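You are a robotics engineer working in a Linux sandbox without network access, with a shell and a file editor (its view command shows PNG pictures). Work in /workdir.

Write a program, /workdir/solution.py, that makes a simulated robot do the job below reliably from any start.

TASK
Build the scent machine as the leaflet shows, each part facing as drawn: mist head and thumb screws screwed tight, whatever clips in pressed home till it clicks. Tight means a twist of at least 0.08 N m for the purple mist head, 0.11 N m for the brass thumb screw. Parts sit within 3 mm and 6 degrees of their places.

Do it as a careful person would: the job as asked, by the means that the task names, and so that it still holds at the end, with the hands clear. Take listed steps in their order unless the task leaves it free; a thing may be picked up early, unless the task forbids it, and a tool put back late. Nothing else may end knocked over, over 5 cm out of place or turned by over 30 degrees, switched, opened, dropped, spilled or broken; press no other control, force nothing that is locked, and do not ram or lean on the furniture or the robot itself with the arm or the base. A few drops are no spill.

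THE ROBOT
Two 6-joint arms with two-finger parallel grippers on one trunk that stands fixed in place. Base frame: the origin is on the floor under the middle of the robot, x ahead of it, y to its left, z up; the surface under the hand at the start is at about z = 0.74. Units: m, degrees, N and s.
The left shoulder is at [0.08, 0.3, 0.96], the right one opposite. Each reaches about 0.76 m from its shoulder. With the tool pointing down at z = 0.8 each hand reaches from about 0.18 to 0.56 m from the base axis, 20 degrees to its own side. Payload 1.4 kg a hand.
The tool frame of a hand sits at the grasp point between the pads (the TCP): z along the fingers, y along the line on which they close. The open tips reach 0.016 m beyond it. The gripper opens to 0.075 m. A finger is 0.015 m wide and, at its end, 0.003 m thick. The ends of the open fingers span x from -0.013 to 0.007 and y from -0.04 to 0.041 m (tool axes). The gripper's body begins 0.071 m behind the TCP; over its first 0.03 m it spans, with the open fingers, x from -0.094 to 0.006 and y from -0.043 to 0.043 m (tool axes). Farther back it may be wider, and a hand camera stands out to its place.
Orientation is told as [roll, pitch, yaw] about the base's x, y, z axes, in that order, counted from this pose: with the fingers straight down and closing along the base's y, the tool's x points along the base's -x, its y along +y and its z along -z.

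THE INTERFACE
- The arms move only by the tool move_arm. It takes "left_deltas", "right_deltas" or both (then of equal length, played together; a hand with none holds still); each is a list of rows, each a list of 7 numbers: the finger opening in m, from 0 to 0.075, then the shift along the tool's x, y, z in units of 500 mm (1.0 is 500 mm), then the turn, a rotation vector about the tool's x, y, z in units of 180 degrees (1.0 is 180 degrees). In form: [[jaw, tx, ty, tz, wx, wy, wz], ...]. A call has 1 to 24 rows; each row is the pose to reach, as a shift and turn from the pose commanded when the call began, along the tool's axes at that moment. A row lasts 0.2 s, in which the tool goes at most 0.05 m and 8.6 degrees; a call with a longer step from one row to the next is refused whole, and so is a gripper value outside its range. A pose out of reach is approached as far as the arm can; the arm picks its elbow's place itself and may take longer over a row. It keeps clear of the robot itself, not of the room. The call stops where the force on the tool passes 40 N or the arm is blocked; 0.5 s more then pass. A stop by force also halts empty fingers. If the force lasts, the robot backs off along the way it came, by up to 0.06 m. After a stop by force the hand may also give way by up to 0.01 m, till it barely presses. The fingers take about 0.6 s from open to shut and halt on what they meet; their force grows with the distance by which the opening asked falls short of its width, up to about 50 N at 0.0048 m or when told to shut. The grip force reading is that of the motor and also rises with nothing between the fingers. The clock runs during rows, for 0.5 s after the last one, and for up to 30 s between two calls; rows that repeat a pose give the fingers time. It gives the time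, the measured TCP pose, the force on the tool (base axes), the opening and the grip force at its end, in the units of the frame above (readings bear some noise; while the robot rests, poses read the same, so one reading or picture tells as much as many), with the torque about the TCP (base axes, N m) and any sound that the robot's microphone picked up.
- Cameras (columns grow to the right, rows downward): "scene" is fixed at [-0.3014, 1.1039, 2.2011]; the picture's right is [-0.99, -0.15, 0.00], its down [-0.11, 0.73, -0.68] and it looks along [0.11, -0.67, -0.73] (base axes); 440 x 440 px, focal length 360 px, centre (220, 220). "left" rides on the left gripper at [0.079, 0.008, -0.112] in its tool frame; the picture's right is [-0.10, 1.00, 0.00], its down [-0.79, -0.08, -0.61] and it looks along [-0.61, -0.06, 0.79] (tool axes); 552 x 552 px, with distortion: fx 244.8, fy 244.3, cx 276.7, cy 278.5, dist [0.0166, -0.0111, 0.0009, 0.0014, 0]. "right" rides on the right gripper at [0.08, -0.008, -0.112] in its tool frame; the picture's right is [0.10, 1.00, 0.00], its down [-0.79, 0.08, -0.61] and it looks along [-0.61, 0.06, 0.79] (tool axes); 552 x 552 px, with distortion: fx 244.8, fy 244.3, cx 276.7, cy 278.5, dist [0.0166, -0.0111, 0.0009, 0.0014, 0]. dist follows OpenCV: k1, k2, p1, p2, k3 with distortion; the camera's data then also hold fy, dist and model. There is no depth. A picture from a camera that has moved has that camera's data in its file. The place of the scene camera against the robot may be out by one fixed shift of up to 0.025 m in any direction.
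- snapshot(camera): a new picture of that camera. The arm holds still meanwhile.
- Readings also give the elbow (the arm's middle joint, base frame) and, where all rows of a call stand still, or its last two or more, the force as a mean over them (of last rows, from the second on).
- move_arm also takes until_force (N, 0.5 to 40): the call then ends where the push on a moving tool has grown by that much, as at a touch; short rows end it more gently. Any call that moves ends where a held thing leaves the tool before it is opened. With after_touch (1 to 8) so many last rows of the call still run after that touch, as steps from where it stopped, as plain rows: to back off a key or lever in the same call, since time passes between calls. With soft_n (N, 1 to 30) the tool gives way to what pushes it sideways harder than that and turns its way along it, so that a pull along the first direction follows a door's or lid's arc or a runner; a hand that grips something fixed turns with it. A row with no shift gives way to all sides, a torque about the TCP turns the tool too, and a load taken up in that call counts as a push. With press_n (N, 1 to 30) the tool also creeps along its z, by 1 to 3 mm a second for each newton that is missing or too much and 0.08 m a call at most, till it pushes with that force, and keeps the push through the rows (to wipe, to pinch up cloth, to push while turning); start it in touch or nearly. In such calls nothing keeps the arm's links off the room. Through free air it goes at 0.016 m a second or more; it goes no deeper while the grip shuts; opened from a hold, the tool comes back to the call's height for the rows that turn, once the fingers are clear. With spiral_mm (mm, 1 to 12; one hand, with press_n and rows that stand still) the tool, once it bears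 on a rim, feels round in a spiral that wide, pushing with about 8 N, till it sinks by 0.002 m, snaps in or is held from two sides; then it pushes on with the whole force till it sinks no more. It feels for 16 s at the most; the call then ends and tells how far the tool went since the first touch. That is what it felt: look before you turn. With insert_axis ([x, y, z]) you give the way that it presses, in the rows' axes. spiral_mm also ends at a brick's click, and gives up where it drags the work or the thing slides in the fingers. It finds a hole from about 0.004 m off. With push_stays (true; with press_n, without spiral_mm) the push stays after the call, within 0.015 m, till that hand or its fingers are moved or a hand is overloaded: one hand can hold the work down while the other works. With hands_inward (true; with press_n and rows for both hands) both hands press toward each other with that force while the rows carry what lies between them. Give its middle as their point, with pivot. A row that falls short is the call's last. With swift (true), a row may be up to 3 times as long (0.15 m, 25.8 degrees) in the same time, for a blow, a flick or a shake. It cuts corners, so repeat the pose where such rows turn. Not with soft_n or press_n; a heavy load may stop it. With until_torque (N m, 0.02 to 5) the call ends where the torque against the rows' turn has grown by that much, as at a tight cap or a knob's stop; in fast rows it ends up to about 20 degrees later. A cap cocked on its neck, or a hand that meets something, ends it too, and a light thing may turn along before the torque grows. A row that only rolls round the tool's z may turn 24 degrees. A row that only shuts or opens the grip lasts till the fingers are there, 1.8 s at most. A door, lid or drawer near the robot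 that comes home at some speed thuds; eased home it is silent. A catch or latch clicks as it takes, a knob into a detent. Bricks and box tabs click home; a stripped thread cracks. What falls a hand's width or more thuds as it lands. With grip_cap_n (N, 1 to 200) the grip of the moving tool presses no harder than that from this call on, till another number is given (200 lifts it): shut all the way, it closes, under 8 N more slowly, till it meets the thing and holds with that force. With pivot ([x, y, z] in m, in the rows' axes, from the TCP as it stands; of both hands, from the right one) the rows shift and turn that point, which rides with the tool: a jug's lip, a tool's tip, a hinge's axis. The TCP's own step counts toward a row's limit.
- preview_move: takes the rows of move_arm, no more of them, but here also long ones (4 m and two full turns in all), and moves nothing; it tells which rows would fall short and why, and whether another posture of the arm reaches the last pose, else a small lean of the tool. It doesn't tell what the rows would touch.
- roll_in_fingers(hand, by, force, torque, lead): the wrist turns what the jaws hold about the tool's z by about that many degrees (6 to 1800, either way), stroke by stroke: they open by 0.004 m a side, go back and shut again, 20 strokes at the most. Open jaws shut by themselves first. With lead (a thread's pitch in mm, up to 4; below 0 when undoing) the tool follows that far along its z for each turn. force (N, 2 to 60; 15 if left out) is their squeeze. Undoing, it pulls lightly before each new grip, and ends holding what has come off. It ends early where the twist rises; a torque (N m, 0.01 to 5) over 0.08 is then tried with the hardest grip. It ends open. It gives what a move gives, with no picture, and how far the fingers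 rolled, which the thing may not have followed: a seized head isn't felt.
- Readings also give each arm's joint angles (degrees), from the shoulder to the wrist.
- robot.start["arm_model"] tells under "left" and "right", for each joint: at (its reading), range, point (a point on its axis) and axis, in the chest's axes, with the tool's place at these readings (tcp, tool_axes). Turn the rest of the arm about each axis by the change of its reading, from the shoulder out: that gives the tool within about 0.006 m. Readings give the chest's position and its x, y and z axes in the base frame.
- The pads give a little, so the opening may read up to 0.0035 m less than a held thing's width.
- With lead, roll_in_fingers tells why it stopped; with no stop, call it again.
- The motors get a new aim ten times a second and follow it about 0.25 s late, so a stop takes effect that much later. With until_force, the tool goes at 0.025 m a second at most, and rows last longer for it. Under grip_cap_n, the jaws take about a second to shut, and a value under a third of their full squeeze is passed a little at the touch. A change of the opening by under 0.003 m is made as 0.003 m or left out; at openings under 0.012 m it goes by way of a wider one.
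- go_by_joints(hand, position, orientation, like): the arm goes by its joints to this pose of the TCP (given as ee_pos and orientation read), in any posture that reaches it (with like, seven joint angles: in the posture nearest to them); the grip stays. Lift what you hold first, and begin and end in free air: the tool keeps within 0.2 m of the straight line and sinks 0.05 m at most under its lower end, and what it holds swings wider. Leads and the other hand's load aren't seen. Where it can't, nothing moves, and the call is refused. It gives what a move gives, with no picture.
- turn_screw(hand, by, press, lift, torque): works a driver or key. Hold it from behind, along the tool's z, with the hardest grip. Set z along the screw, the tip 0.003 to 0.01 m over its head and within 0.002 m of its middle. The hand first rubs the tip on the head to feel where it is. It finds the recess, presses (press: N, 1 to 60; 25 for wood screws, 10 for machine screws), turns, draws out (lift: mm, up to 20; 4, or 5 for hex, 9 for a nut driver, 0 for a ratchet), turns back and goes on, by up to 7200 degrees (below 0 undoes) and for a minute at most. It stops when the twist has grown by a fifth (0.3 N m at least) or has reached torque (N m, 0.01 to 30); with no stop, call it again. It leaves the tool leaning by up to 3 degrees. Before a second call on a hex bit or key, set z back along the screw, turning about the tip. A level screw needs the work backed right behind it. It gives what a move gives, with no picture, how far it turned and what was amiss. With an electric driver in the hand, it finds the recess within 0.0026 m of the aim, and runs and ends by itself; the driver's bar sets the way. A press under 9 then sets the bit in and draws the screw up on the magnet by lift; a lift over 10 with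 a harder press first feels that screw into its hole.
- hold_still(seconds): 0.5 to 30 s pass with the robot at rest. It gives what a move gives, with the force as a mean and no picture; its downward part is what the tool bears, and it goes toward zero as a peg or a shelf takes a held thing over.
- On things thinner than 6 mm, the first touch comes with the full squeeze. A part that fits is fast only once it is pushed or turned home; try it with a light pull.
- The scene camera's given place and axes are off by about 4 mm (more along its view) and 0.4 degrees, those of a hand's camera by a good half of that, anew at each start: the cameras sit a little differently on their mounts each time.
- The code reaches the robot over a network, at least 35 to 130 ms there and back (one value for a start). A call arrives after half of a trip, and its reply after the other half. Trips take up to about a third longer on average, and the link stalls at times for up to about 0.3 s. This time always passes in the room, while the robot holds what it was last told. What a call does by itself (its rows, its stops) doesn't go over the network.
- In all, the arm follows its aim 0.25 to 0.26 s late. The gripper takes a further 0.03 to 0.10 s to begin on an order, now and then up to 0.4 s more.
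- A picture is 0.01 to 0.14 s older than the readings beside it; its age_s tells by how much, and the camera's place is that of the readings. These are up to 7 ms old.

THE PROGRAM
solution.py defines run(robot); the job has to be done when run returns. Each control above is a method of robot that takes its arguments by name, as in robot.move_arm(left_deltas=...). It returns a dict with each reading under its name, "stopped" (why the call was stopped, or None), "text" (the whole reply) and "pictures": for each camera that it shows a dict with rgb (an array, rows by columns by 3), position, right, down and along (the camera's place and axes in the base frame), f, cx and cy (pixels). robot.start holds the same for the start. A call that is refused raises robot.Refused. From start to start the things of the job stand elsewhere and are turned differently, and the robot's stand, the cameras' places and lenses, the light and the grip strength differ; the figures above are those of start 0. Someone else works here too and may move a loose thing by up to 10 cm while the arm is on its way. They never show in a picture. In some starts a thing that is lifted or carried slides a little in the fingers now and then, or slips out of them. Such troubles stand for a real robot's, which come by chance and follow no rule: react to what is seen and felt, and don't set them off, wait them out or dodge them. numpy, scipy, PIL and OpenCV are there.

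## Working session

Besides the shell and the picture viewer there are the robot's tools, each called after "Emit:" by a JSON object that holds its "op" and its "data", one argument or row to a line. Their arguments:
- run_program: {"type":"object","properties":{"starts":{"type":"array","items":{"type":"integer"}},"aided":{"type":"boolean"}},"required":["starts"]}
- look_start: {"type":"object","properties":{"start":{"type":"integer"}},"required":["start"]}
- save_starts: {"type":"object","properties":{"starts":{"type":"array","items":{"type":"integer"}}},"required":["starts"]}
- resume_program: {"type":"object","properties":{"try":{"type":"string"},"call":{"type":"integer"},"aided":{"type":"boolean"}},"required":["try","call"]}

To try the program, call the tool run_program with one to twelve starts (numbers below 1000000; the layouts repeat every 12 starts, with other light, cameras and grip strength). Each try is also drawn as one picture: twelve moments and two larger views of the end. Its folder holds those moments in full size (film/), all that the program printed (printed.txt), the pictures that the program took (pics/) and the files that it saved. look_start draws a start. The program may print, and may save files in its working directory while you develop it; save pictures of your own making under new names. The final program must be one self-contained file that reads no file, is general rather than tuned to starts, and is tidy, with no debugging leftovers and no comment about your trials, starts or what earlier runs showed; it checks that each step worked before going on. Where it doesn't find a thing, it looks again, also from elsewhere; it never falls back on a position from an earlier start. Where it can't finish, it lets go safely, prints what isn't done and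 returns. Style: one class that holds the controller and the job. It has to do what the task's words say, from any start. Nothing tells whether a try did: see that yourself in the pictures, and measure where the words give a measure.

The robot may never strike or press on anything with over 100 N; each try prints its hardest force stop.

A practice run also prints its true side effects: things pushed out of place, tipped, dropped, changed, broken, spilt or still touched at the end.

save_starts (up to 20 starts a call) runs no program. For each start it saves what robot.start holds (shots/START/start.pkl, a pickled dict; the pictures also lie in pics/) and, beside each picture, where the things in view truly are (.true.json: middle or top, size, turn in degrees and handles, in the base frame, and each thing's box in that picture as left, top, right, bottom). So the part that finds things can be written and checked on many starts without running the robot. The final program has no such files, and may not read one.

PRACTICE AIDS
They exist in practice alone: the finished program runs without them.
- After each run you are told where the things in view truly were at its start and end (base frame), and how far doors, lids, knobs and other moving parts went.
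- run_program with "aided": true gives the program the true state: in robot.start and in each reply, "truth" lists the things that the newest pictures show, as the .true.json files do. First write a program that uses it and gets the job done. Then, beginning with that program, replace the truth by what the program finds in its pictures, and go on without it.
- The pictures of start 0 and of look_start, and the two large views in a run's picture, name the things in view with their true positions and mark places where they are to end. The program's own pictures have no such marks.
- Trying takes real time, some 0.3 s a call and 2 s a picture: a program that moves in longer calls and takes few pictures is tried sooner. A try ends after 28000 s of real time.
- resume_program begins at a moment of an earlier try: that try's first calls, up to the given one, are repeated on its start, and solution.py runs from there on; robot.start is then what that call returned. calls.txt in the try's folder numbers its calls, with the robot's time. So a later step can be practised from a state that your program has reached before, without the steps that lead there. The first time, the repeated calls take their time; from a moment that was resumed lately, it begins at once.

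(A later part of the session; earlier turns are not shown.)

```bash
cd /workdir; python3 dev/lg.py 054_start95 1166 1290 'settled|anchor|vote|spot|rose|  held|by machine' | cut -c1-160; sed -n 1,200p src/o_move.py
```

```text
1168 register 1 0.79 282.29 [ 0.88 -0.42 0. -0.28 -0.24 -0.29]
1168 HELD screw 1.3 [ 0.5 0.0 -0.7 0.2 0.5 -0.1]
1173 TRUE(ch) screw [-31. 46. 98.] yaw 147 tilt 3.0
1176 lift [-6.1 -5.8 10.3]
1176 lift [-6.6 -6.8 10.9]
1181 TRUE(ch) screw [-32. 46. 95.] yaw 147 tilt 3.0
1187 lift [ 3.1 2.3 12.2]
#1188 t1934 r {n6, press_n: 7, spiral_mm: 6} F[0.5, -1.0, 7.5] w18.5 g45 the right went: [-0.0001, -0.0005, -0.0004]
1188 lift [ 3.7 0.8 10.5]
1189 lift [ 3.5 0.7 12.1]
1191 register 4 0.76 295.88 [ 0.84 0.78 2.88 -0.15 0.26 -0.21]
1191 HELD screw 1.2 [ 0.4 0.0 -0.4 0.0 1.2 -0.0]
1193 register 1 0.74 297.02 [-1.42 0.39 -0.45 0.15 0.15 0.36]
1193 HELD screw 1.3 [ 0.5 0.0 -0.5 0.1 1.2 -0.1]
1200 lift [0.8 2.8 9.1]
#1201 t1962 r {n6, press_n: 7, spiral_mm: 12} F[-1.3, -0.8, 8.5] w18.5 g45 the right went: [0.0019, 0.0001, -0.0002]
1201 lift [4.5 1.3 8.2]
1202 lift [ 4.0 1.7 10.4]
1204 register 4 0.81 285.19 [ 1.93 0.1 0.34 -0.03 -0.25 -0.18]
1204 HELD screw 1.2 [ 0.4 0.0 -0.4 0.0 1.2 -0.0]
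1206 register 1 0.77 298.92 [-1.06 0.06 -0.56 0.07 0.19 0.31]
1206 HELD screw 1.3 [ 0.6 0.0 -0.7 0.1 1.4 -0.0]
1215 lift [ 3.5 2.8 10.7]
1216 lift [ 2.3 3.4 10.4]
1217 lift [ 2.8 -0.9 9.4]
1218 lift [1.1 2.7 9.8]
1219 lift [ 2.5 -1.9 9.4]
1220 lift [2.4 2.8 9.8]
1221 lift [ 2.8 -2.4 9.4]
1221 lift [ 2.8 -2.4 9.4]
1222 lift [ 3.0 -0.8 11.0]
1224 register 4 0.77 286.25 [ 0.63 -0.22 0.75 -0.02 -0.26 -0.27]
1224 HELD screw 1.2 [ 0.4 0.0 -0.4 0.0 1.2 -0.0]
1226 register 1 0.74 286.05 [-0.75 0.48 -0.04 -0.02 0.17 0.02]
1226 HELD screw 1.3 [ 0.5 0.0 -0.5 0.0 1.3 -0.0]
1236 lift [2.3 1.6 8.2]
1237 lift [0.5 3.3 9.4]
1238 lift [2.0 0.5 8.8]
1239 lift [0.8 3.7 9.5]
1240 lift [ 2.3 -1.7 9.2]
1241 lift [2.9 3.0 9.6]
1242 lift [ 1.8 -2.0 9.2]
1242 lift [ 1.8 -2.0 9.2]
1243 lift [ 1.8 -0.5 10.2]
1245 register 4 0.76 286.70 [ 0.52 -0.39 0.1 0.08 -0.21 0.02]
1245 HELD screw 1.2 [ 0.4 0.0 -0.3 -0.0 1.2 -0.0]
1247 register 1 0.79 291.55 [ 0.32 0.4 -0.48 -0.16 0.02 0.1 ]
1247 HELD screw 1.3 [ 0.5 0.0 -0.6 0.0 1.3 -0.0]
1255 lift [-0.3 1.7 8.8]
#1256 t2077 r {n6, press_n: 7, spiral_mm: 6} F[-0.3, 1.7, 9.0] w18.5 g45 the right went: [0.001, 0.0001, -0.0004]
1256 lift [ 2.8 -0.7 7.8]
1257 lift [ 3.0 0.6 10.4]
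1259 register 4 0.73 287.22 [ 0.11 -0.09 0.87 -0.04 0.29 -0.32]
1259 HELD screw 1.2 [ 0.4 0.0 -0.4 -0.0 1.3 -0.0]
1261 register 1 0.77 295.56 [-1.33 -0.04 -1.53 0.06 0.09 0.41]
1261 HELD screw 1.3 [ 0.5 0.0 -0.6 -0.0 1.4 -0.0]
1268 lift [ 3.5 -0.9 10.7]
#1269 t2105 r {n6, press_n: 7, spiral_mm: 12} F[-1.4, 2.2, 8.2] w18.5 g45 the right went: [0.0005, 0.0008, -0.0004]
1269 lift [ 6.3 -1.1 8.6 ]
1270 lift [ 3.7 1.5 10.5 ]
1272 register 4 0.81 284.76 [ 2.09 0. 0.92 -0.08 -0.13 -0.28]
1272 HELD screw 1.2 [ 0.4 0.0 -0.4 -0.1 1.5 0.0]
1274 register 1 0.75 297.06 [-1.2 0.4 -0.27 0.26 0.05 0.23]
1274 HELD screw 1.2 [ 0.5 0.0 -0.5 -0.0 1.5 0.0]
1282 lift [1.2 3.4 9.4]
1283 lift [0.4 4.0 9.7]
1284 lift [2.0 0.0 8.9]
1285 lift [0.1 4.1 9.6]
1286 lift [ 1.7 -1.2 9.1]
1287 lift [2.1 4.4 9.6]
1288 lift [ 1.1 -2.0 9.4]
1288 lift [ 1.1 -2.0 9.4]
1289 lift [ 0.9 -0.7 10.9]
    # ------------------------------------------------------------ moving

    def reach(self, hand, T):
        """The joint readings that bring the tool to T, and the room left to the limits."""
        return joints_for(hand, self.errors[hand], inv(self.drift[hand]) @ T)

    def command(self, hand, T, give=0.0):
        """The pose to ask for so that the tool gets to T, or as near as it can, where the joints give that much."""
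        return forward(hand, nearest_joints(hand, forward(hand, self.reach(hand, T)[0] + self.sag[hand] + give)))

    def trail(self, hand):
        """By how much each joint falls short of its command."""
        return inverse(hand, self.aim[hand])[0] - self.joints(hand)

    def took(self, hand, pose):
        """Notes a command that the robot has carried out, and any click that it heard meanwhile."""
        self.aim[hand] = self.read_pose(hand) if "pose is now the measured" in self.reading["text"] else pose
        self.clicks += any(sound in self.reading["text"].partition("heard")[2] for sound in ("snap", "click"))

    def go_to(self, hand, pose):
        """Commands a pose outright, by the joints; tells whether the robot took it."""
        try:
            self.reading = self.robot.go_by_joints(
                hand=hand, position=((pose[:3, 3] + [0, 0, TABLE_HEIGHT]) / 1000).tolist(),
                orientation=Rotation.from_matrix((pose @ DOWN)[:3, :3]).as_euler("xyz", degrees=True).tolist(),
                like=list(self.reading[hand + "_joint angles"]))
        except self.robot.Refused:
            return False
        self.took(hand, pose)
        return True

    def relax(self, hand, sink=0.0):
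        """Takes the command, which a push leaves unknown, back to where the tool is, unless the other hand is too near."""
        for lift in (-sink, 2, 8):
            q = nearest_joints(hand, at(z=lift) @ self.read_pose(hand)) + self.sag[hand]
            if self.go_to(hand, forward(hand, nearest_joints(hand, forward(hand, q)))):
                return

    def send(self, hand, poses, **options):
        """One call of move_arm through these commanded poses, or as near them as the arm gets."""
        poses = forward(hand, nearest_joints(hand, poses))
        steps = step_between(np.eye(4), inv(self.aim[hand]) @ poses)
        rows = np.c_[np.full(len(steps), self.jaw[hand] / 1000), steps[:, :3] / 500, steps[:, 3:] / 180]
        try:
            self.reading = self.robot.move_arm(**{hand + "_deltas": rows.tolist()}, **options)
        except self.robot.Refused as refusal:
            raise Trouble("a move of the %s hand was refused (%s)" % (hand, refusal))
        self.took(hand, poses[-1])

    def play(self, hand, poses, jaw=None, slack=1.0, **options):
        """Runs through commanded poses, one a row; slack tells how much more than usual the tool may trail them."""
        self.jaw[hand] = self.jaw[hand] if jaw is None else min(jaw, JAW_OPEN)
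        poses = np.r_[stepped(self.aim[hand], poses[0], 48, 8)[:-1], poses]
        for k in range(0, len(poses), 24):
            self.send(hand, poses[k:k + 24], **options)
            behind = np.max(apart(self.aim[hand], self.read_pose(hand)) / np.array([45, 10])) - self.sag[hand].any() / 2
            if self.reading["stopped"] or "out of reach" in self.reading["text"] or behind > slack:
                self.note("behind", apart(self.aim[hand], self.read_pose(hand)), self.joints(hand), self.trail(hand))  #DBG
                raise Trouble("the %s hand did not get through its move (%s)" % (hand, self.reading["stopped"]))

    def lean(self, hand, poses, forces, point):
        """Takes the tool through these poses while a point, given in its axes, bears down with these forces."""
        poses = self.command(hand, poses, np.outer(forces, joint_give(hand, self.joints(hand), point)))
        self.play(hand, np.r_[stepped(self.aim[hand], poses[0], 10, 3), poses[1:]], slack=1 + np.max(forces) / 5)

    def slide(self, hand, T, step=8.0, jaw=None, **options):
        """Moves the tool straight to T, by so many mm a row."""
        self.play(hand, stepped(self.aim[hand], self.command(hand, T), step, min(step / 2, 7)), jaw, **options)

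    def set_jaw(self, hand, jaw, **options):
        self.play(hand, np.array([self.aim[hand]] * 2), jaw, **options)

    def room(self, *left_out):
        """The relief of all known things but these, widened by several radii."""
        things = self.others(*left_out, *self.held.values())
        key = [thing.T.tobytes() for thing in things]
        if key != self.last_room[0]:
            relief = relief_of(things)
            self.last_room = key, {radius: widened(relief, radius) for radius in (1, 3, 5, 6, 8, 12)}
        return self.last_room[1]

    def moving_points(self, hand):
        """Points on the gripper and on what it holds, in the tool's axes."""
        near, far = hand_points(max(self.opening(hand), self.jaw[hand]))
        part = self.held[hand]
        return np.r_[near[::5], far, apply(part.grip, hull_points(part.kind)) if part else near[:0]]

    def travel(self, hand, T, jaw=None):
        """Takes the tool to T by the lowest way that clears everything on the table."""
        if not self.parked[OTHER[hand]] and not self.together:
            self.park(OTHER[hand])
        self.jaw[hand] = self.jaw[hand] if jaw is None else min(jaw, JAW_OPEN)
        self.drift[hand], self.parked[hand] = np.eye(4), False
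        if self.held[hand]:
            self.held[hand].views = []
        relief, points = np.maximum(self.room()[12], HEADROOM), self.moving_points(hand)
        start, goal = self.aim[hand], self.command(hand, T)
        line = forward(hand, np.linspace(inverse(hand, start)[0], inverse(hand, goal)[0], 50))

        def lifted(poses, level):
            q = nearest_joints(hand, at(z=np.maximum(level - poses[..., 2, 3], 0)) @ poses)
            return q, forward(hand, q)

        def clearance(q):
            return gap_over(relief, apply(true_pose(hand, self.errors[hand], q - self.sag[hand]), points))

        for level in np.arange(line[:, 2, 3].min(), 400, 15):
            q, cruise = lifted(line, level)
            if clearance(q).min() > 18 + 15 * self.sag[hand].any():
                break
        else:
            raise Trouble("there is no free way for the %s hand" % hand)
        pace = (28, 5) if self.held[hand] else (45, 7.3)
        up, down = (lifted(end, np.linspace(end[2, 3], level, 20))[1] for end in (start, goal))
        legs = np.r_[start[None], up], np.r_[up[-1:], cruise], np.r_[down[::-1], goal[None]]
        rows = [thinned(leg, *pace) for leg in legs if np.max(apart(leg[0], leg)) > 0.01]
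        self.play(hand, np.concatenate([np.r_[leg, leg[-1:]] for leg in rows] + [goal[None]]))

    def park(self, hand):
        """Takes a hand out of the way, beside the table."""
        self.parked[OTHER[hand]], other = True, self.parked[OTHER[hand]]
        try:
            self.travel(hand, parking_pose(hand))
        finally:
            self.parked[OTHER[hand]] = other
        self.parked[hand] = True

    def viewpoint(self, hand, point, taken, distance, part):
        """A hand's pose for a close look at a point, from another side than the views taken; None if there is none."""
        yaw, pitch, far = (a.ravel() for a in np.meshgrid(np.arange(0, 360, 15), (0, 15, 30, 42), (1, 1.2, 1.5)))
        T = at(*point) @ about("z", yaw) @ about("y", -pitch) @ DOWN
        T = T @ at(*-apply(self.mount[hand], np.outer(far * distance, unit(np.array([0, -0.42, 1])))).T)
        q, spare = joints_for(hand, self.errors[hand], T)
        eyes = (T @ self.mount[hand])[:, :3, 3]
        cost = (3 * far + np.abs(pitch - 28) / 40 + np.abs(q - self.joints(hand)).max(1) / 150
                + 0.3 * np.maximum(8 - spare, 0) + 0.3 * self.rng.random(len(T)))
        for view in taken:
            cost += 5 * np.maximum(unit(eyes - point) @ unit(view.T[:3, 3] - point) - 0.6, 0)
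        for thing in self.others(part):
            run = cast(thing.shape, apply(inv(thing.T), eyes), unit(point - eyes) @ thing.T[:3, :3])[0]
            cost += 4 * (run < norm(point - eyes, axis=1) - 12)
        relief = np.maximum(self.room()[12], HEADROOM)
        clear = gap_over(relief, apply(T, np.concatenate(hand_points(JAW_OPEN, 2)))) > 22
        cost[~clear | (spare < 2)] = np.inf
        return T[cost.argmin()] if np.isfinite(cost.min()) else None

    def view_from(self, hand):
        view = self.snap(hand)
        self.mask_fingers(view)
        return view

    def look(self, hand, part):
        """A view of a part from where the hand is, corrected by the machine if that is near, or by the landmarks."""
        view, base = self.view_from(hand), self.base()
        if not self.anchor(view):
            self.follow_tray(view)
        if part and part.kind not in HEAVY and beside_chassis(self.chassis.T, part) < ELBOW_ROOM:
            seen = self.sight(base, view, base.T, 5)
            self.note("by machine", seen.support, step_between(base.T, seen.T))  #DBG
            if seen.support > 0.55:
                self.drift[hand], view.T = (base.T @ inv(seen.T) @ T for T in (self.drift[hand], view.T))
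        return view

    def look_at(self, point, taken=(), distance=160.0, part=None):
        """A list of one close view of a point, or an empty one where no hand gets there."""
        for hand in sorted(SIDE, key=lambda hand: -SIDE[hand] * point[1]):
            T = self.viewpoint(hand, point, taken, distance, part)
            if T is not None:
                self.travel(hand, T, JAW_OPEN)
                return [self.look(hand, part)]
        return []
```

```bash
cd /workdir; cat src/q_handle.py
```

```text
    # ------------------------------------------------------------ planning a grasp

    def strain(self, hand, T, rise=45, least=3.0):
        """A price for how awkward each tool pose is for the arm; infinite with less room than that to its limits."""
        (q, spare), (_, above) = (joints_for(hand, self.errors[hand], at(z=lift) @ T) for lift in (0, rise))
        spare, tilt = np.minimum(spare, above), slope(-T[..., :3, 2])
        price = (tilt / 45) ** 2 + 0.12 * np.maximum(12 - spare, 0) + (np.maximum(48 - q[..., 2], 0) / 12) ** 2
        return np.where((spare > least) & (tilt < 72 - 2 * least), price, np.inf)

    def offers(self, hand, part, poses, margins, prices=0.0, upright=0.0, askew=((0, 0),), rise=45, give=0.0, blind=0.0):
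        """For each grasp on a part at one of these poses: the lowest price, with its pose, tool pose and opening.

        margins: the room beside each pad and its price. askew: by how much the fingers may lean
        and swivel against the part, which turns into line as they shut. blind: the price for
        not having the part in sight on the way.
        """
        grasps, room, (lean, swivel) = grasps_of(part.kind), self.room(part), np.transpose(askew)
        T = poses[:, None, None] @ grasps.poses @ (at(z=8 - np.abs(lean) / 6) @ about("x", lean))[:, None]
        T[..., :3, :3] = about("z", swivel)[:, None, :3, :3] @ T[..., :3, :3]
        T = (T @ at(z=-8)).reshape(-1, len(grasps.poses), 4, 4)
        prices = (np.ones(len(poses)) * prices)[:, None] + np.abs(lean) / 6 + np.abs(swivel) / 8
        cost = np.array([self.strain(hand, row, rise) for row in T])
        cost += prices.reshape(-1, 1) + upright * slope(-T[..., :3, 2]) / 45
        angle = np.radians(np.tile(np.abs(swivel), len(poses)))[:, None]
        widths, every = (grasps.widths + 14 * np.sin(angle)) / np.cos(angle), np.arange(len(grasps.poses))
        best = SimpleNamespace(cost=every + np.inf, row=every * 0, jaw=every * 0.0)
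        for row in np.argsort(cost, 0)[:np.isfinite(cost).sum(0).max()]:
            for margin, extra in margins:
                g = np.flatnonzero(cost[row, every] + extra < best.cost - 0.1)
                jaw = np.minimum(widths[row[g], g] + 2 * margin, JAW_OPEN)
                total = cost[row[g], g] + extra + crowding(room, T[row[g], g], jaw, give)
                free = np.isfinite(total)
                total[free] += crowding(room, T[row[g], g][free] @ at(z=-APPROACH), jaw[free])
                total[free] += 0.01 * crowding(room, T[row[g], g][free], widths[row[g], g][free] + 3, give + 1)
                total += blind * (gap_over(room[1], apply(T[row[g], g], SIGHT_LINE)) < 0)
                better = total < best.cost[g]
                g = g[better]
                best.cost[g], best.row[g], best.jaw[g] = total[better], row[g], jaw[better]
        best.pose, best.tool = poses[best.row // len(askew)], T[best.row, every]
        return best

    def ways_to_take(self, part, bold):
        """Each hand's offers for a part where it lies; bold ones come closer to other things, and askew."""
        turns, light = part.turns, part.kind not in HEAVY
        leans = (0, -12, 12) if light and len(turns) <= 8 else (0,)
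        swivels = (0, -15, 15, -30, 30) if light and bold else (0,)
        margins = [(8, 0), (4, 0.8)] + [(2.5, 2.5)] * bold
        askew, upright = list(product(leans, swivels)), 3 * (part.kind in STUBBY)
        return {hand: self.offers(hand, part, part.T @ turns, margins, 0.0, upright, askew, give=3 * bold, blind=2.5 * light)
                for hand in SIDE}

    def reach_to_meet(self, hand, T):
        """The least room to the joint limits on a hand's way to each of these meeting poses."""
        return np.min([joints_for(hand, self.errors[hand], pose)[1] for pose in (T, *way_to_meet(hand, T, 2))], 0)

    def meeting(self, giver, poses, part, grasps, widths):
        """The giver's best pose, of these, for both hands to have their grasps on a part; None if there is none."""
        taker, relief = OTHER[giver], np.maximum(self.room(part)[12], HEADROOM)
        pairs = np.stack([poses, poses @ inv(grasps[0]) @ grasps[1]], 1)
        wrists = apply(pairs, -WRIST_TO_TCP[None])[..., 0, 1]
        pairs = pairs[SIDE[giver] * (wrists[:, 0] - wrists[:, 1]) > 150]
        spare = np.minimum(self.reach_to_meet(giver, pairs[:, 0]), self.reach_to_meet(taker, pairs[:, 1]))
        price = pairs[:, 0, 2, 3] / 150 - np.minimum(spare, 22) / 10
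        for k in np.flatnonzero(spare > 7)[np.argsort(price[spare > 7])[:30]]:
            gaps = []
            for n, hand in enumerate((giver, taker)):
                way, jaw = way_to_meet(hand, pairs[k, n], 6), min(widths[n] + 14, JAW_OPEN)
                points = apply(way, np.concatenate(hand_points(jaw, 3)))
                gaps += [gap_over(relief, points).min() - 20,
                         hands_apart(inv(pairs[k, 1 - n]) @ way, widths[1 - n], jaw).min() - 6,
                         -depth_in(part.shape, apply(grasps[n] @ inv(pairs[k, n]), points)).max() - 4]
            if min(gaps) > 0:
                return pairs[k, 0]
        return None

    def plan_handover(self, giver, part, held, first, second):
        """The cheapest way to pass a part on, from one of the grasps held (prices: first) to any (prices: second)."""
        grasps, turns = grasps_of(part.kind), part.turns[::1 + len(part.turns) // 12]
        a, b, s = (k.ravel() for k in np.meshgrid(np.argsort(first)[:70], np.argsort(second)[:120], range(len(turns))))
        relative = inv(held.poses)[a] @ turns[s] @ grasps.poses[b]
        cost = first[a] + second[b] + np.where(relative[:, 2, 2] < 0.3, 0, np.inf)
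        poses = meeting_poses(giver)
        poses = poses[self.reach_to_meet(giver, poses) > 7]
        order = np.argsort(cost)[:min(np.isfinite(cost).sum(), 6000)]
        for k in (order[start:start + 300] for start in range(0, len(order), 300)):
            gap = np.min([hands_apart(relative[k], held.widths[a[k]] + u, grasps.widths[b[k]] + v)
                          for u, v in ((0, 14), (10, 0))], 0)
            cost[k] += np.where(gap > 2.5, 0.3 * np.maximum(6 - gap, 0), np.inf)
            for j in k[np.argsort(cost[k])[:min((gap > 2.5).sum(), 12)]]:
                pair = held.poses[a[j]], turns[s[j]] @ grasps.poses[b[j]]
                T = self.meeting(giver, poses, part, pair, (held.widths[a[j]], grasps.widths[b[j]]))
                if T is not None:
                    return SimpleNamespace(cost=cost[j], first=a[j], second=b[j], turn=turns[s[j]], T=T)
        return None

    # ------------------------------------------------------------ picking up and letting go

    def steer(self, hand, T, step=6.0):
        """Moves the tool straight to T, allowing for how far it trails its command just now."""
        goal = self.command(hand, T, np.clip(self.trail(hand) - self.sag[hand], -2, 2))
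        self.play(hand, stepped(self.aim[hand], goal, step, min(step / 2, 7)))

    def settle(self, hand, T, tolerance, tries=3):
        """Nudges the tool till it is at T."""
        for _ in range(tries):
            off = step_between(self.tool(hand), T)
            if norm(off * [1, 1, 0.3, 0.3, 0.3, 0.5]) < tolerance:
                break
            self.steer(hand, T, 3.0)
        self.note("settled", step_between(T, self.tool(hand)))  #DBG

    def shut(self, hand, part, width, force):
        """Shuts the fingers on a part, and checks that they stop at its width."""
        self.set_jaw(hand, 0, grip_cap_n=force)
        if not max(width - 4.5, EMPTY) < self.opening(hand) < width + 2.5:
            raise Trouble("the fingers shut to %.0f mm on the %s" % (self.opening(hand), part.kind))

    def fit_held(self, hand, views, slide, swing):
        """Fits the held part in views of it, where it may have slid and swung about that much since it was gripped."""
        part, camera = self.held[hand], views[-1].T
        tool, views = camera @ inv(self.mount[hand]), [SimpleNamespace(**dict(vars(view), T=camera)) for view in views]
        T, slid = tool @ part.gripped, slide > 2
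        cov = carried(spread([slide, 0.4 + 0.2 * slid, slide], [0.8 + 0.7 * slid, swing, 0.8 + 0.7 * slid]), tool, T[:3, 3])
        if slid or part.kind in FAINT:  # distance is judged worst
            depth = np.r_[unit(T[:3, 3] - camera[:3, 3]), 0, 0, 0] / (part.shape.radius / 14 if slid else 0.5)
            cov = inv(inv(cov) + np.outer(depth, depth))
        fit = self.refit(part, views, T, cov) if slid else self.judge(part, views, tool @ part.grip, cov, T)
        fit.grip, fit.slid = inv(tool) @ fit.T, slid
        self.note("held", part.kind, slide, swing, fit.merit, fit.support, step_between(part.gripped, fit.grip))  #DBG
        return fit

    def see_held(self, hand, view, free=True):
        """How the held part lies in the fingers; a hand that is free takes a second picture if it seems to have moved."""
        part = self.held[hand]
        swings, views = part.touched or part.kind in ("card", *HEAVY), [view]
        rest = 1.3, 2.5 if swings else 0.8
        still, swung = self.fit_held(hand, views, *rest), self.fit_held(hand, views, 4, 12)
        doubt = swung.merit > still.merit + 0.12
        if doubt and free:  # against another background
            self.play(hand, at(z=[12, 24]) @ self.aim[hand])
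            part.views = [self.view_from(hand)]
            self.play(hand, at(z=[-12, -24]) @ self.aim[hand])
            views = part.views + views
            swung = self.fit_held(hand, views, 4, 12)
        if part.views:
            still = self.fit_held(hand, part.views[-2:] + [view], *rest)
        if doubt:
            swung.merit -= 0.02 if swings else 0.12
            moved = max(swung, self.fit_held(hand, views, 4, 1.5), key=lambda fit: fit.merit)
            if moved.merit > max(still.merit + 0.14, LIKELY) and moved.support > still.support + 0.04:
                return moved
        return still

    def check_held(self, hand, view):
        """Refines the grip on the held part by a view, and makes sure that it is still there."""
        part = self.held[hand]
        if self.opening(hand) < max(part.width - 4.5, EMPTY):
            raise Trouble("the %s has slipped out" % part.kind)
        fit = self.see_held(hand, view)
        self.note("HELD", part.kind, "slid" * fit.slid, fit.merit, step_between(part.gripped, fit.grip))  #DBG
        self.picture(view, part, fit.T, "held")  #DBG
        part.views.append(view)
        part.unseen = 0 if fit.merit > 0.4 else part.unseen + 1
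        if part.unseen > 1:
            raise Trouble("the %s is not in the fingers as it should be" % part.kind)
        if not part.unseen:
            part.grip, part.gripped = fit.grip, fit.grip if fit.slid else part.gripped
        part.T = view.T @ inv(self.mount[hand]) @ part.grip
        if part.kind == "card": self.note("sides", likeness([view], part.shape, part.T @ EITHER_WAY))  #DBG
        if part.kind == "card" and all(chips_side([v], v.T @ inv(self.mount[hand]) @ part.grip).trace() < 3 for v in part.views):
            part.grip = part.gripped = part.grip @ chips_side([view], part.T)
            raise Trouble("the card is held the wrong way round")

    def close_in(self, hand, part, grasp, g, view, cov):
        """From just short of a part: fits it once more, moves in to the grasp number g and shuts the fingers."""
        grasps, fit = grasps_of(part.kind), self.refit(part, [view], part.T, cov)
        self.note("before", part.kind, fit.merit, fit.support, step_between(part.T, fit.T))  #DBG
        self.picture(view, part, fit.T, "before")  #DBG
        if fit.merit > POSSIBLE + 0.05:
            part.T = fit.T
        elif in_sight(view, apply(part.T, hull_points(part.kind)), self.others(part)).mean() > 0.4 or self.together:
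            raise Trouble("the %s is not where it was" % part.kind)
        target = part.T @ grasp
        for short in (22, 4):
            self.steer(hand, target @ at(z=-short))
        self.steer(hand, target, 3.0)
        self.settle(hand, target, 1.0)
        tips, ground = hand_points(self.opening(hand))[0], self.room(part)[1]
        if part.kind == "card" and gap_over(ground, apply(target, tips)) < 6:  # so thin that the tips have to scrape
            self.touch_down(hand)
            self.note("scrape", gap_over(ground, apply(target, tips)), gap_over(ground, apply(self.tool(hand), tips)), step_between(target, self.tool(hand)))  #DBG
            self.drift[hand] = at(z=-np.clip(gap_over(ground, apply(self.tool(hand), tips)), -3, 3)) @ self.drift[hand]
        off = step_between(np.eye(4), inv(target) @ self.tool(hand))
        self.shut(hand, part, grasps.widths[g], 200 if part.kind in HEAVY else 45)
        self.held = dict.fromkeys(SIDE) | {hand: part}
        part.grip = part.gripped = inv(grasps.poses[g] @ nudged(np.eye(4), off * [1, 0, 1, 0, 1, 0]))
        part.width, part.views, part.touched, part.unseen = grasps.widths[g], [], False, 0

    def lift_out(self, hand, rise):
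        """Lifts the held part straight up, but leaves it in the machine if it is stuck there."""
        start, part = self.tool(hand), self.held[hand]
        inside = part.kind not in HEAVY and beside_chassis(self.chassis.T, part) < 0
        self.slide(hand, at(z=rise) @ start, 5.0)
        self.note("rose", rise, (self.tool(hand) - start)[2, 3])  #DBG
        if inside and (self.tool(hand) - start)[2, 3] < rise - 14:
            self.slide(hand, start, 5.0)
            self.let_go(hand, part.width + 10)
            raise Trouble("the %s is stuck" % part.kind)

    def pick(self, hand, part, offer, g):
        """Takes a part by the grasp number g of an offer."""
        part.T = part.home = offer.pose[g]
        starts = at(z=[0, 25, 50]) @ offer.tool[g] @ at(z=-APPROACH)
        sight_lines = np.linspace((starts @ self.mount[hand])[:, :3, 3], part.T[:3, 3], 30, axis=1)[:, :-4]
        in_view = (gap_over(self.room(part)[3], sight_lines) > 0) | (part.kind in HEAVY)
        self.note("raised", in_view)  #DBG
        self.travel(hand, starts[in_view.argmax()], offer.jaw[g])
        self.close_in(hand, part, inv(part.T) @ offer.tool[g], g, self.look(hand, part), spread([2.5, 2.5, 0.8], [1.5, 1.5, 3]))
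        self.clicks, raised = 0, at(z=25) @ self.tool(hand)
        self.lift_out(hand, 25)
        for _ in range(2 * (part.kind in HEAVY)):
            self.sag[hand] = self.trail(hand)
            self.slide(hand, raised, 5.0)
        self.check_held(hand, self.view_from(hand))

    def hand_over(self, giver, part, prices):
        """Passes a part to the other hand, whose grasps have these prices; gives the number of the new grasp."""
        taker, grasps, width = OTHER[giver], grasps_of(part.kind), part.width
        held = SimpleNamespace(poses=inv(part.grip)[None], widths=np.array([width]))
        plan = self.plan_handover(giver, part, held, np.zeros(1), prices)
        if plan is None:
            raise Trouble("the %s cannot be handed over as it is held" % part.kind)
< truncated lines 234-282 >
...rt, self.tool(hand)))  #DBG

    def free_spots(self, part, near, within):
        """Flat spots with room for a part, about that near a point, priced; a tray is best, as nothing rolls off it."""
        relief, inland = self.room(part)[1][::4, ::4], 4 * distance_transform_edt(self.table[::4, ::4])
        room = 4 * np.maximum(*(distance_transform_edt(relief == level) for level in (0, TRAY_FLOOR))) - part.shape.radius
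        free = (room > min(3, 30 - part.shape.radius)) & (inland > part.shape.radius + 30)
        spots = np.c_[np.argwhere(free) * 4 + MAP_CORNER, relief[free]]
        prices = (norm(spots[:, :2] - near, axis=1) / within - spots[:, 2] / 8
                  + np.maximum(30 - room[free], 0) / 8 + 0.5 * self.rng.random(len(spots)))
        prices += np.interp((np.abs(apply(inv(self.stand), spots)[:, :2]) - [115, 67.5]).max(1) - part.shape.radius,
                            (ELBOW_ROOM, ELBOW_ROOM + 1, 70), (10, 1.5, 0))
        prices += np.maximum(norm(np.abs(spots[:, :2]) - [SHOULDER_X, SHOULDER_Y], axis=1) - 420, 0) / 25
        chosen = []
        while len(chosen) < 20 and np.isfinite(prices).any():
            chosen.append(np.r_[spots[prices.argmin()], prices.min()])
            prices[norm(spots - chosen[-1][:3], axis=1) < 35] = np.inf
        return np.reshape(chosen, (-1, 4))

    def resting_places(self, hand, part):
        """Tool poses in which the held part lies on a free spot or, failing that, where it came from, priced."""
        home = (part.home @ inv(part.grip))[None]
        if part.kind in HEAVY:
            return home, np.zeros(1)
        spots, alike = self.free_spots(part, [440, SIDE[hand] * 230], 120), part.turns[::1 + len(part.turns) // 20]
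        turns = np.r_[(RESTING[part.kind][:, None] @ alike).reshape(-1, 4, 4), (DOWN @ part.grip)[None]]
        lift = -apply(turns, part.shape.corners)[..., 2].min(1)
        T = at(z=lift) @ turns @ inv(part.grip)
        prices = np.r_[np.arange(len(turns) - 1) // len(alike), 6] + np.ptp(apply(turns, part.shape.corners)[..., 2], 1) / 24
        dip = np.maximum(-apply(T, np.concatenate(hand_points(part.width + 10)))[..., 2].min(1), 0)
        T = at(*spots[:, :3].T)[:, None, None] @ ROUND[::2, None] @ at(z=dip) @ T
        prices = np.broadcast_to(spots[:, 3, None, None] + prices + dip, T.shape[:3]).ravel()
        T = T.reshape(-1, 4, 4)
        clear = gap_over(self.room()[5], apply(T @ part.grip, hull_points(part.kind))) > -1
        return np.r_[T[clear], home], np.r_[prices[clear], 15]

    def put_down(self, hand, poses=None):
        """Lays what a hand holds on a free spot, or down at one of these poses."""
        part = self.held[hand]
        T, prices = self.resting_places(hand, part) if poses is None else (poses @ inv(part.grip), 0.0)
        cost, jaw = prices + self.strain(hand, T), min(part.width + 10, JAW_OPEN)
        order = np.argsort(cost)[:np.isfinite(cost).sum()]
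        for k in (order[start:start + 500] for start in range(0, len(order), 500)):
            total = cost[k] + crowding(self.room(), at(z=2) @ T[k], jaw)
            if np.isfinite(total).any():
                self.note("put down", total.min(), (T[k[total.argmin()]] @ part.grip)[:3, 3])  #DBG
                self.travel(hand, at(z=16) @ T[k[total.argmin()]])
                break
        self.touch_down(hand)
        self.let_go(hand, jaw)

    def recover(self):
        """After a mishap: brings the hands into free air, lays down what they hold and finds the machine again."""
        for hand in sorted(SIDE, key=lambda hand: self.held[hand] is not None):
            part = self.held[hand]
            self.relax(hand)
            if part:
                self.set_jaw(hand, 0)
                part.width = self.opening(hand) + 1
            if part and self.opening(hand) < EMPTY:
                part.T = self.tool(hand) @ part.grip
                part.T[2, 3] = height(self.room()[1], part.T[:3, 3]) + 10 * (part.kind not in HEAVY)
                part, self.held[hand], self.sag[hand] = None, None, np.zeros(6)
            if part and self.clicks:
                self.let_go(hand, part.width + 10)
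            elif part:
                self.lift_out(hand, 30)
                self.put_down(hand)
            elif not self.parked[hand]:
                self.withdraw(hand, self.opening(hand) + 10)
        if not self.machine_known:
            self.locate_large(self.base())

    # ------------------------------------------------------------ the chassis

    def stand_price(self, T):
        """A price for how far the arms must reach with the chassis at each pose, and how the cover gets onto it."""
        price, covering = 0.0, np.full(len(T), 40.0)
        for step, part in zip((step for step in STEPS if step.kind != "cover"), self.parts):
            far = {hand: norm((T @ step.place)[:, :2, 3] - [SHOULDER_X, s * SHOULDER_Y], axis=1) for hand, s in SIDE.items()}
            side, nearer = "left" if part.T is None or part.T[1, 3] > self.chassis.T[1, 3] else "right", np.minimum(*far.values())
            direct, passed = ((np.maximum(way - 440, 0) / 90) ** 2 for way in (far[side], nearer))
            price += np.minimum(direct, passed + 1.5) + 40 * step.twist * (np.maximum(nearer - 450, 0) / 30) ** 2
        grasps, step = grasps_of("cover"), next(step for step in STEPS if step.kind == "cover")
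        for hand in SIDE:
            first = grasps.prices + self.strain(hand, self.cover.T @ grasps.poses)
            for g in np.flatnonzero(first < 1.5):
                tool = T @ step.place @ grasps.poses[g]
                covering = np.minimum(covering, first[g] + self.strain(hand, tool, step.rim + 45))
        return price + covering

    def stands(self):
        """Places for the chassis, one for each way that it may face, priced by reach and by the parts in the way."""
        x, y = np.mgrid[370:560:10, -200:201:10].reshape(2, -1)
        taken, inland = self.room(self.chassis, *self.parts)[12], distance_transform_edt(self.table)
        best = []
        for yaw in range(-180, 180, 15):
            T = at(x, y) @ about("z", yaw)
            edge = height(inland, apply(T, FOOT)).min(1)
            free = (height(taken, apply(T, FOOT)).max(1) == 0) & (edge > 8)
            if free.any():
                T, price = T[free], self.stand_price(T[free]) + np.maximum(2 - edge[free] / 25, 0)
                for part in self.others(*self.large.values()):
                    price += np.interp(beside_chassis(T, part), (ELBOW_ROOM, ELBOW_ROOM + 1, 70), (5, 1.5, 0))
                best.append((T[price.argmin()], price.min()))
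        return map(np.array, zip(*best, (self.chassis.T, 1e3)))

    def set_aside(self, part):
        """Takes a loose part in any way and lays it on a free spot."""
        self.locate(part)
        here, prices = self.ways_to_take(part, True), grasps_of(part.kind).prices
        hand = min(SIDE, key=lambda hand: (prices + here[hand].cost).min())
        if not np.isfinite(here[hand].cost.min()):
            raise Trouble("there is no way to take the " + part.kind)
        self.pick(hand, part, here[hand], (prices + here[hand].cost).argmin())
        self.put_down(hand)

    def plan_stand(self):
        """The cheapest way to bring the chassis to where both arms reach it well; None if it may stay."""
        chassis, plans = self.chassis, []
        stands, prices = self.stands()
        self.note("stand", self.stand_price(chassis.T[None]), prices.min())  #DBG
        propped = gap_over(widened(self.room(chassis)[1], -4), apply(chassis.T, FOOT)) < -3
        for hand in SIDE if propped or self.stand_price(chassis.T[None])[0] > prices.min() + 2 else ():
            here = self.offers(hand, chassis, chassis.T[None], [(9, 0)])
            there = self.offers(hand, chassis, stands, [(6, 0)], 2 * prices)
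            total = grasps_of("chassis").prices + here.cost + there.cost
            g = total.argmin()
            if np.isfinite(total[g]):
                plans.append(SimpleNamespace(cost=total[g], hand=hand, here=here, g=g, stand=there.pose[g]))
        return min(plans, key=lambda plan: plan.cost, default=None)

    def bring_chassis(self):
        """Moves the chassis within easy reach, once the parts that lie in its way are set aside."""
        chassis = self.chassis
        for _ in range(3):
            plan = self.plan_stand()
            if plan is None:
                return
            hand, self.stand = plan.hand, plan.stand
            self.note("plan", plan.cost, hand, plan.g, step_between(np.eye(4), plan.stand))  #DBG
            for part in self.others(*self.large.values()):
                if beside_chassis(plan.stand, part) < ELBOW_ROOM:
                    self.set_aside(part)
            self.machine_known = False
            self.pick(hand, chassis, plan.here, plan.g)
            self.travel(hand, at(z=20) @ plan.stand @ inv(chassis.grip))
            self.touch_down(hand)
            self.let_go(hand, chassis.width + 14)
            self.move_machine(levelled(chassis.T, 0))
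            self.register(hand, 6)
            self.machine_known = True
```

```bash
cd /workdir; sed -n 232,284p src/q_handle.py; grep -n "def register" -A28 src/p_survey.py
```

```text
        if plan is None:
            raise Trouble("the %s cannot be handed over as it is held" % part.kind)
        grasp = plan.turn @ grasps.poses[plan.second]
        self.note("handover", plan.cost, plan.T[:3, 3], plan.T[:3, 2], (plan.T @ part.grip @ grasp)[:3, 2], grasps.widths[plan.second])  #DBG
        self.travel(giver, way_to_meet(giver, plan.T, 2)[1])
        self.together = True
        self.travel(taker, way_to_meet(taker, plan.T @ part.grip @ grasp, 2)[1], grasps.widths[plan.second] + 14)
        self.slide(giver, plan.T, 12.0)
        self.check_held(giver, self.view_from(giver))
        self.slide(taker, way_to_meet(taker, part.T @ grasp, 2)[0], 12.0)
        view = self.view_from(taker)
        part.T = part.T @ plan.turn
        self.close_in(taker, part, grasps.poses[plan.second], plan.second, view, spread(3, 2))
        self.withdraw(giver, width + 10)
        self.check_held(taker, self.view_from(taker))
        return plan.second

    def withdraw(self, hand, jaw):
        """Opens the fingers that far and draws them back, away from the other hand if that is near."""
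        self.set_jaw(hand, jaw)
        if self.together:
            for T in way_to_meet(hand, self.tool(hand), 2):
                self.slide(hand, T, 10.0)
            self.together = False
            self.park(hand)
        else:
            self.slide(hand, self.tool(hand) @ at(z=-APPROACH), 6.0)

    def let_go(self, hand, jaw):
        part, self.held[hand], self.sag[hand] = self.held[hand], None, np.zeros(6)
        part.T = self.tool(hand) @ part.grip
        self.relax(hand, 1.5)
        self.withdraw(hand, jaw)

    def touch_down(self, hand):
        """Lowers the tool straight, till it or what it holds bears lightly on something."""
        goal, heights = self.tool(hand), [np.inf, np.inf]
        if self.held[hand]:
            self.held[hand].views, self.held[hand].touched = [], True
        while len(heights) < 40:
            heights.append(self.tool(hand)[2, 3])
            if heights[-3] - heights[-1] < 4.5:
                return
            goal[2, 3] = heights[-1] - 6
            self.steer(hand, goal, 3.5)

    def bear_down(self, hand, start, force, point):
        """Presses straight down with a point of the tool, which is kept over its pose at the start."""
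        T = at(z=(self.tool(hand) - start)[2, 3]) @ start
        self.lean(hand, np.array([T] * 6), force - np.array([6, 4, 2, 0, 0, 0]), point)
        self.note("bear", force, step_between(start, self.tool(hand)))  #DBG

    def free_spots(self, part, near, within):
144:    def register(self, hand, doubt=1.0):
145-        """A view from where the hand is, by which the machine's place is set as this arm finds it."""
146-        view, base = self.view_from(hand), self.base()
147-        seen = self.sight(base, view, base.T, doubt)
148-        for wider in (6, 12):
149-            if seen.support < 0.55:
150-                seen = max(seen, self.sight(base, view, base.T, wider), key=lambda seen: seen.support)
151-        self.note("register", doubt, seen.support, seen.count, step_between(base.T, seen.T))  #DBG
152-        if seen.support < 0.49:
153-            self.picture(view, base, seen.T, "lost")  #DBG
154-            self.machine_known = False
155-            raise Trouble("the machine is not where it was")
156-        level = levelled(seen.T, base.T[2, 3])
157-        self.drift[hand], view.T = (level @ inv(seen.T) @ T for T in (self.drift[hand], view.T))
158-        self.move_machine(level @ inv(base.place))
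159-        return view
```

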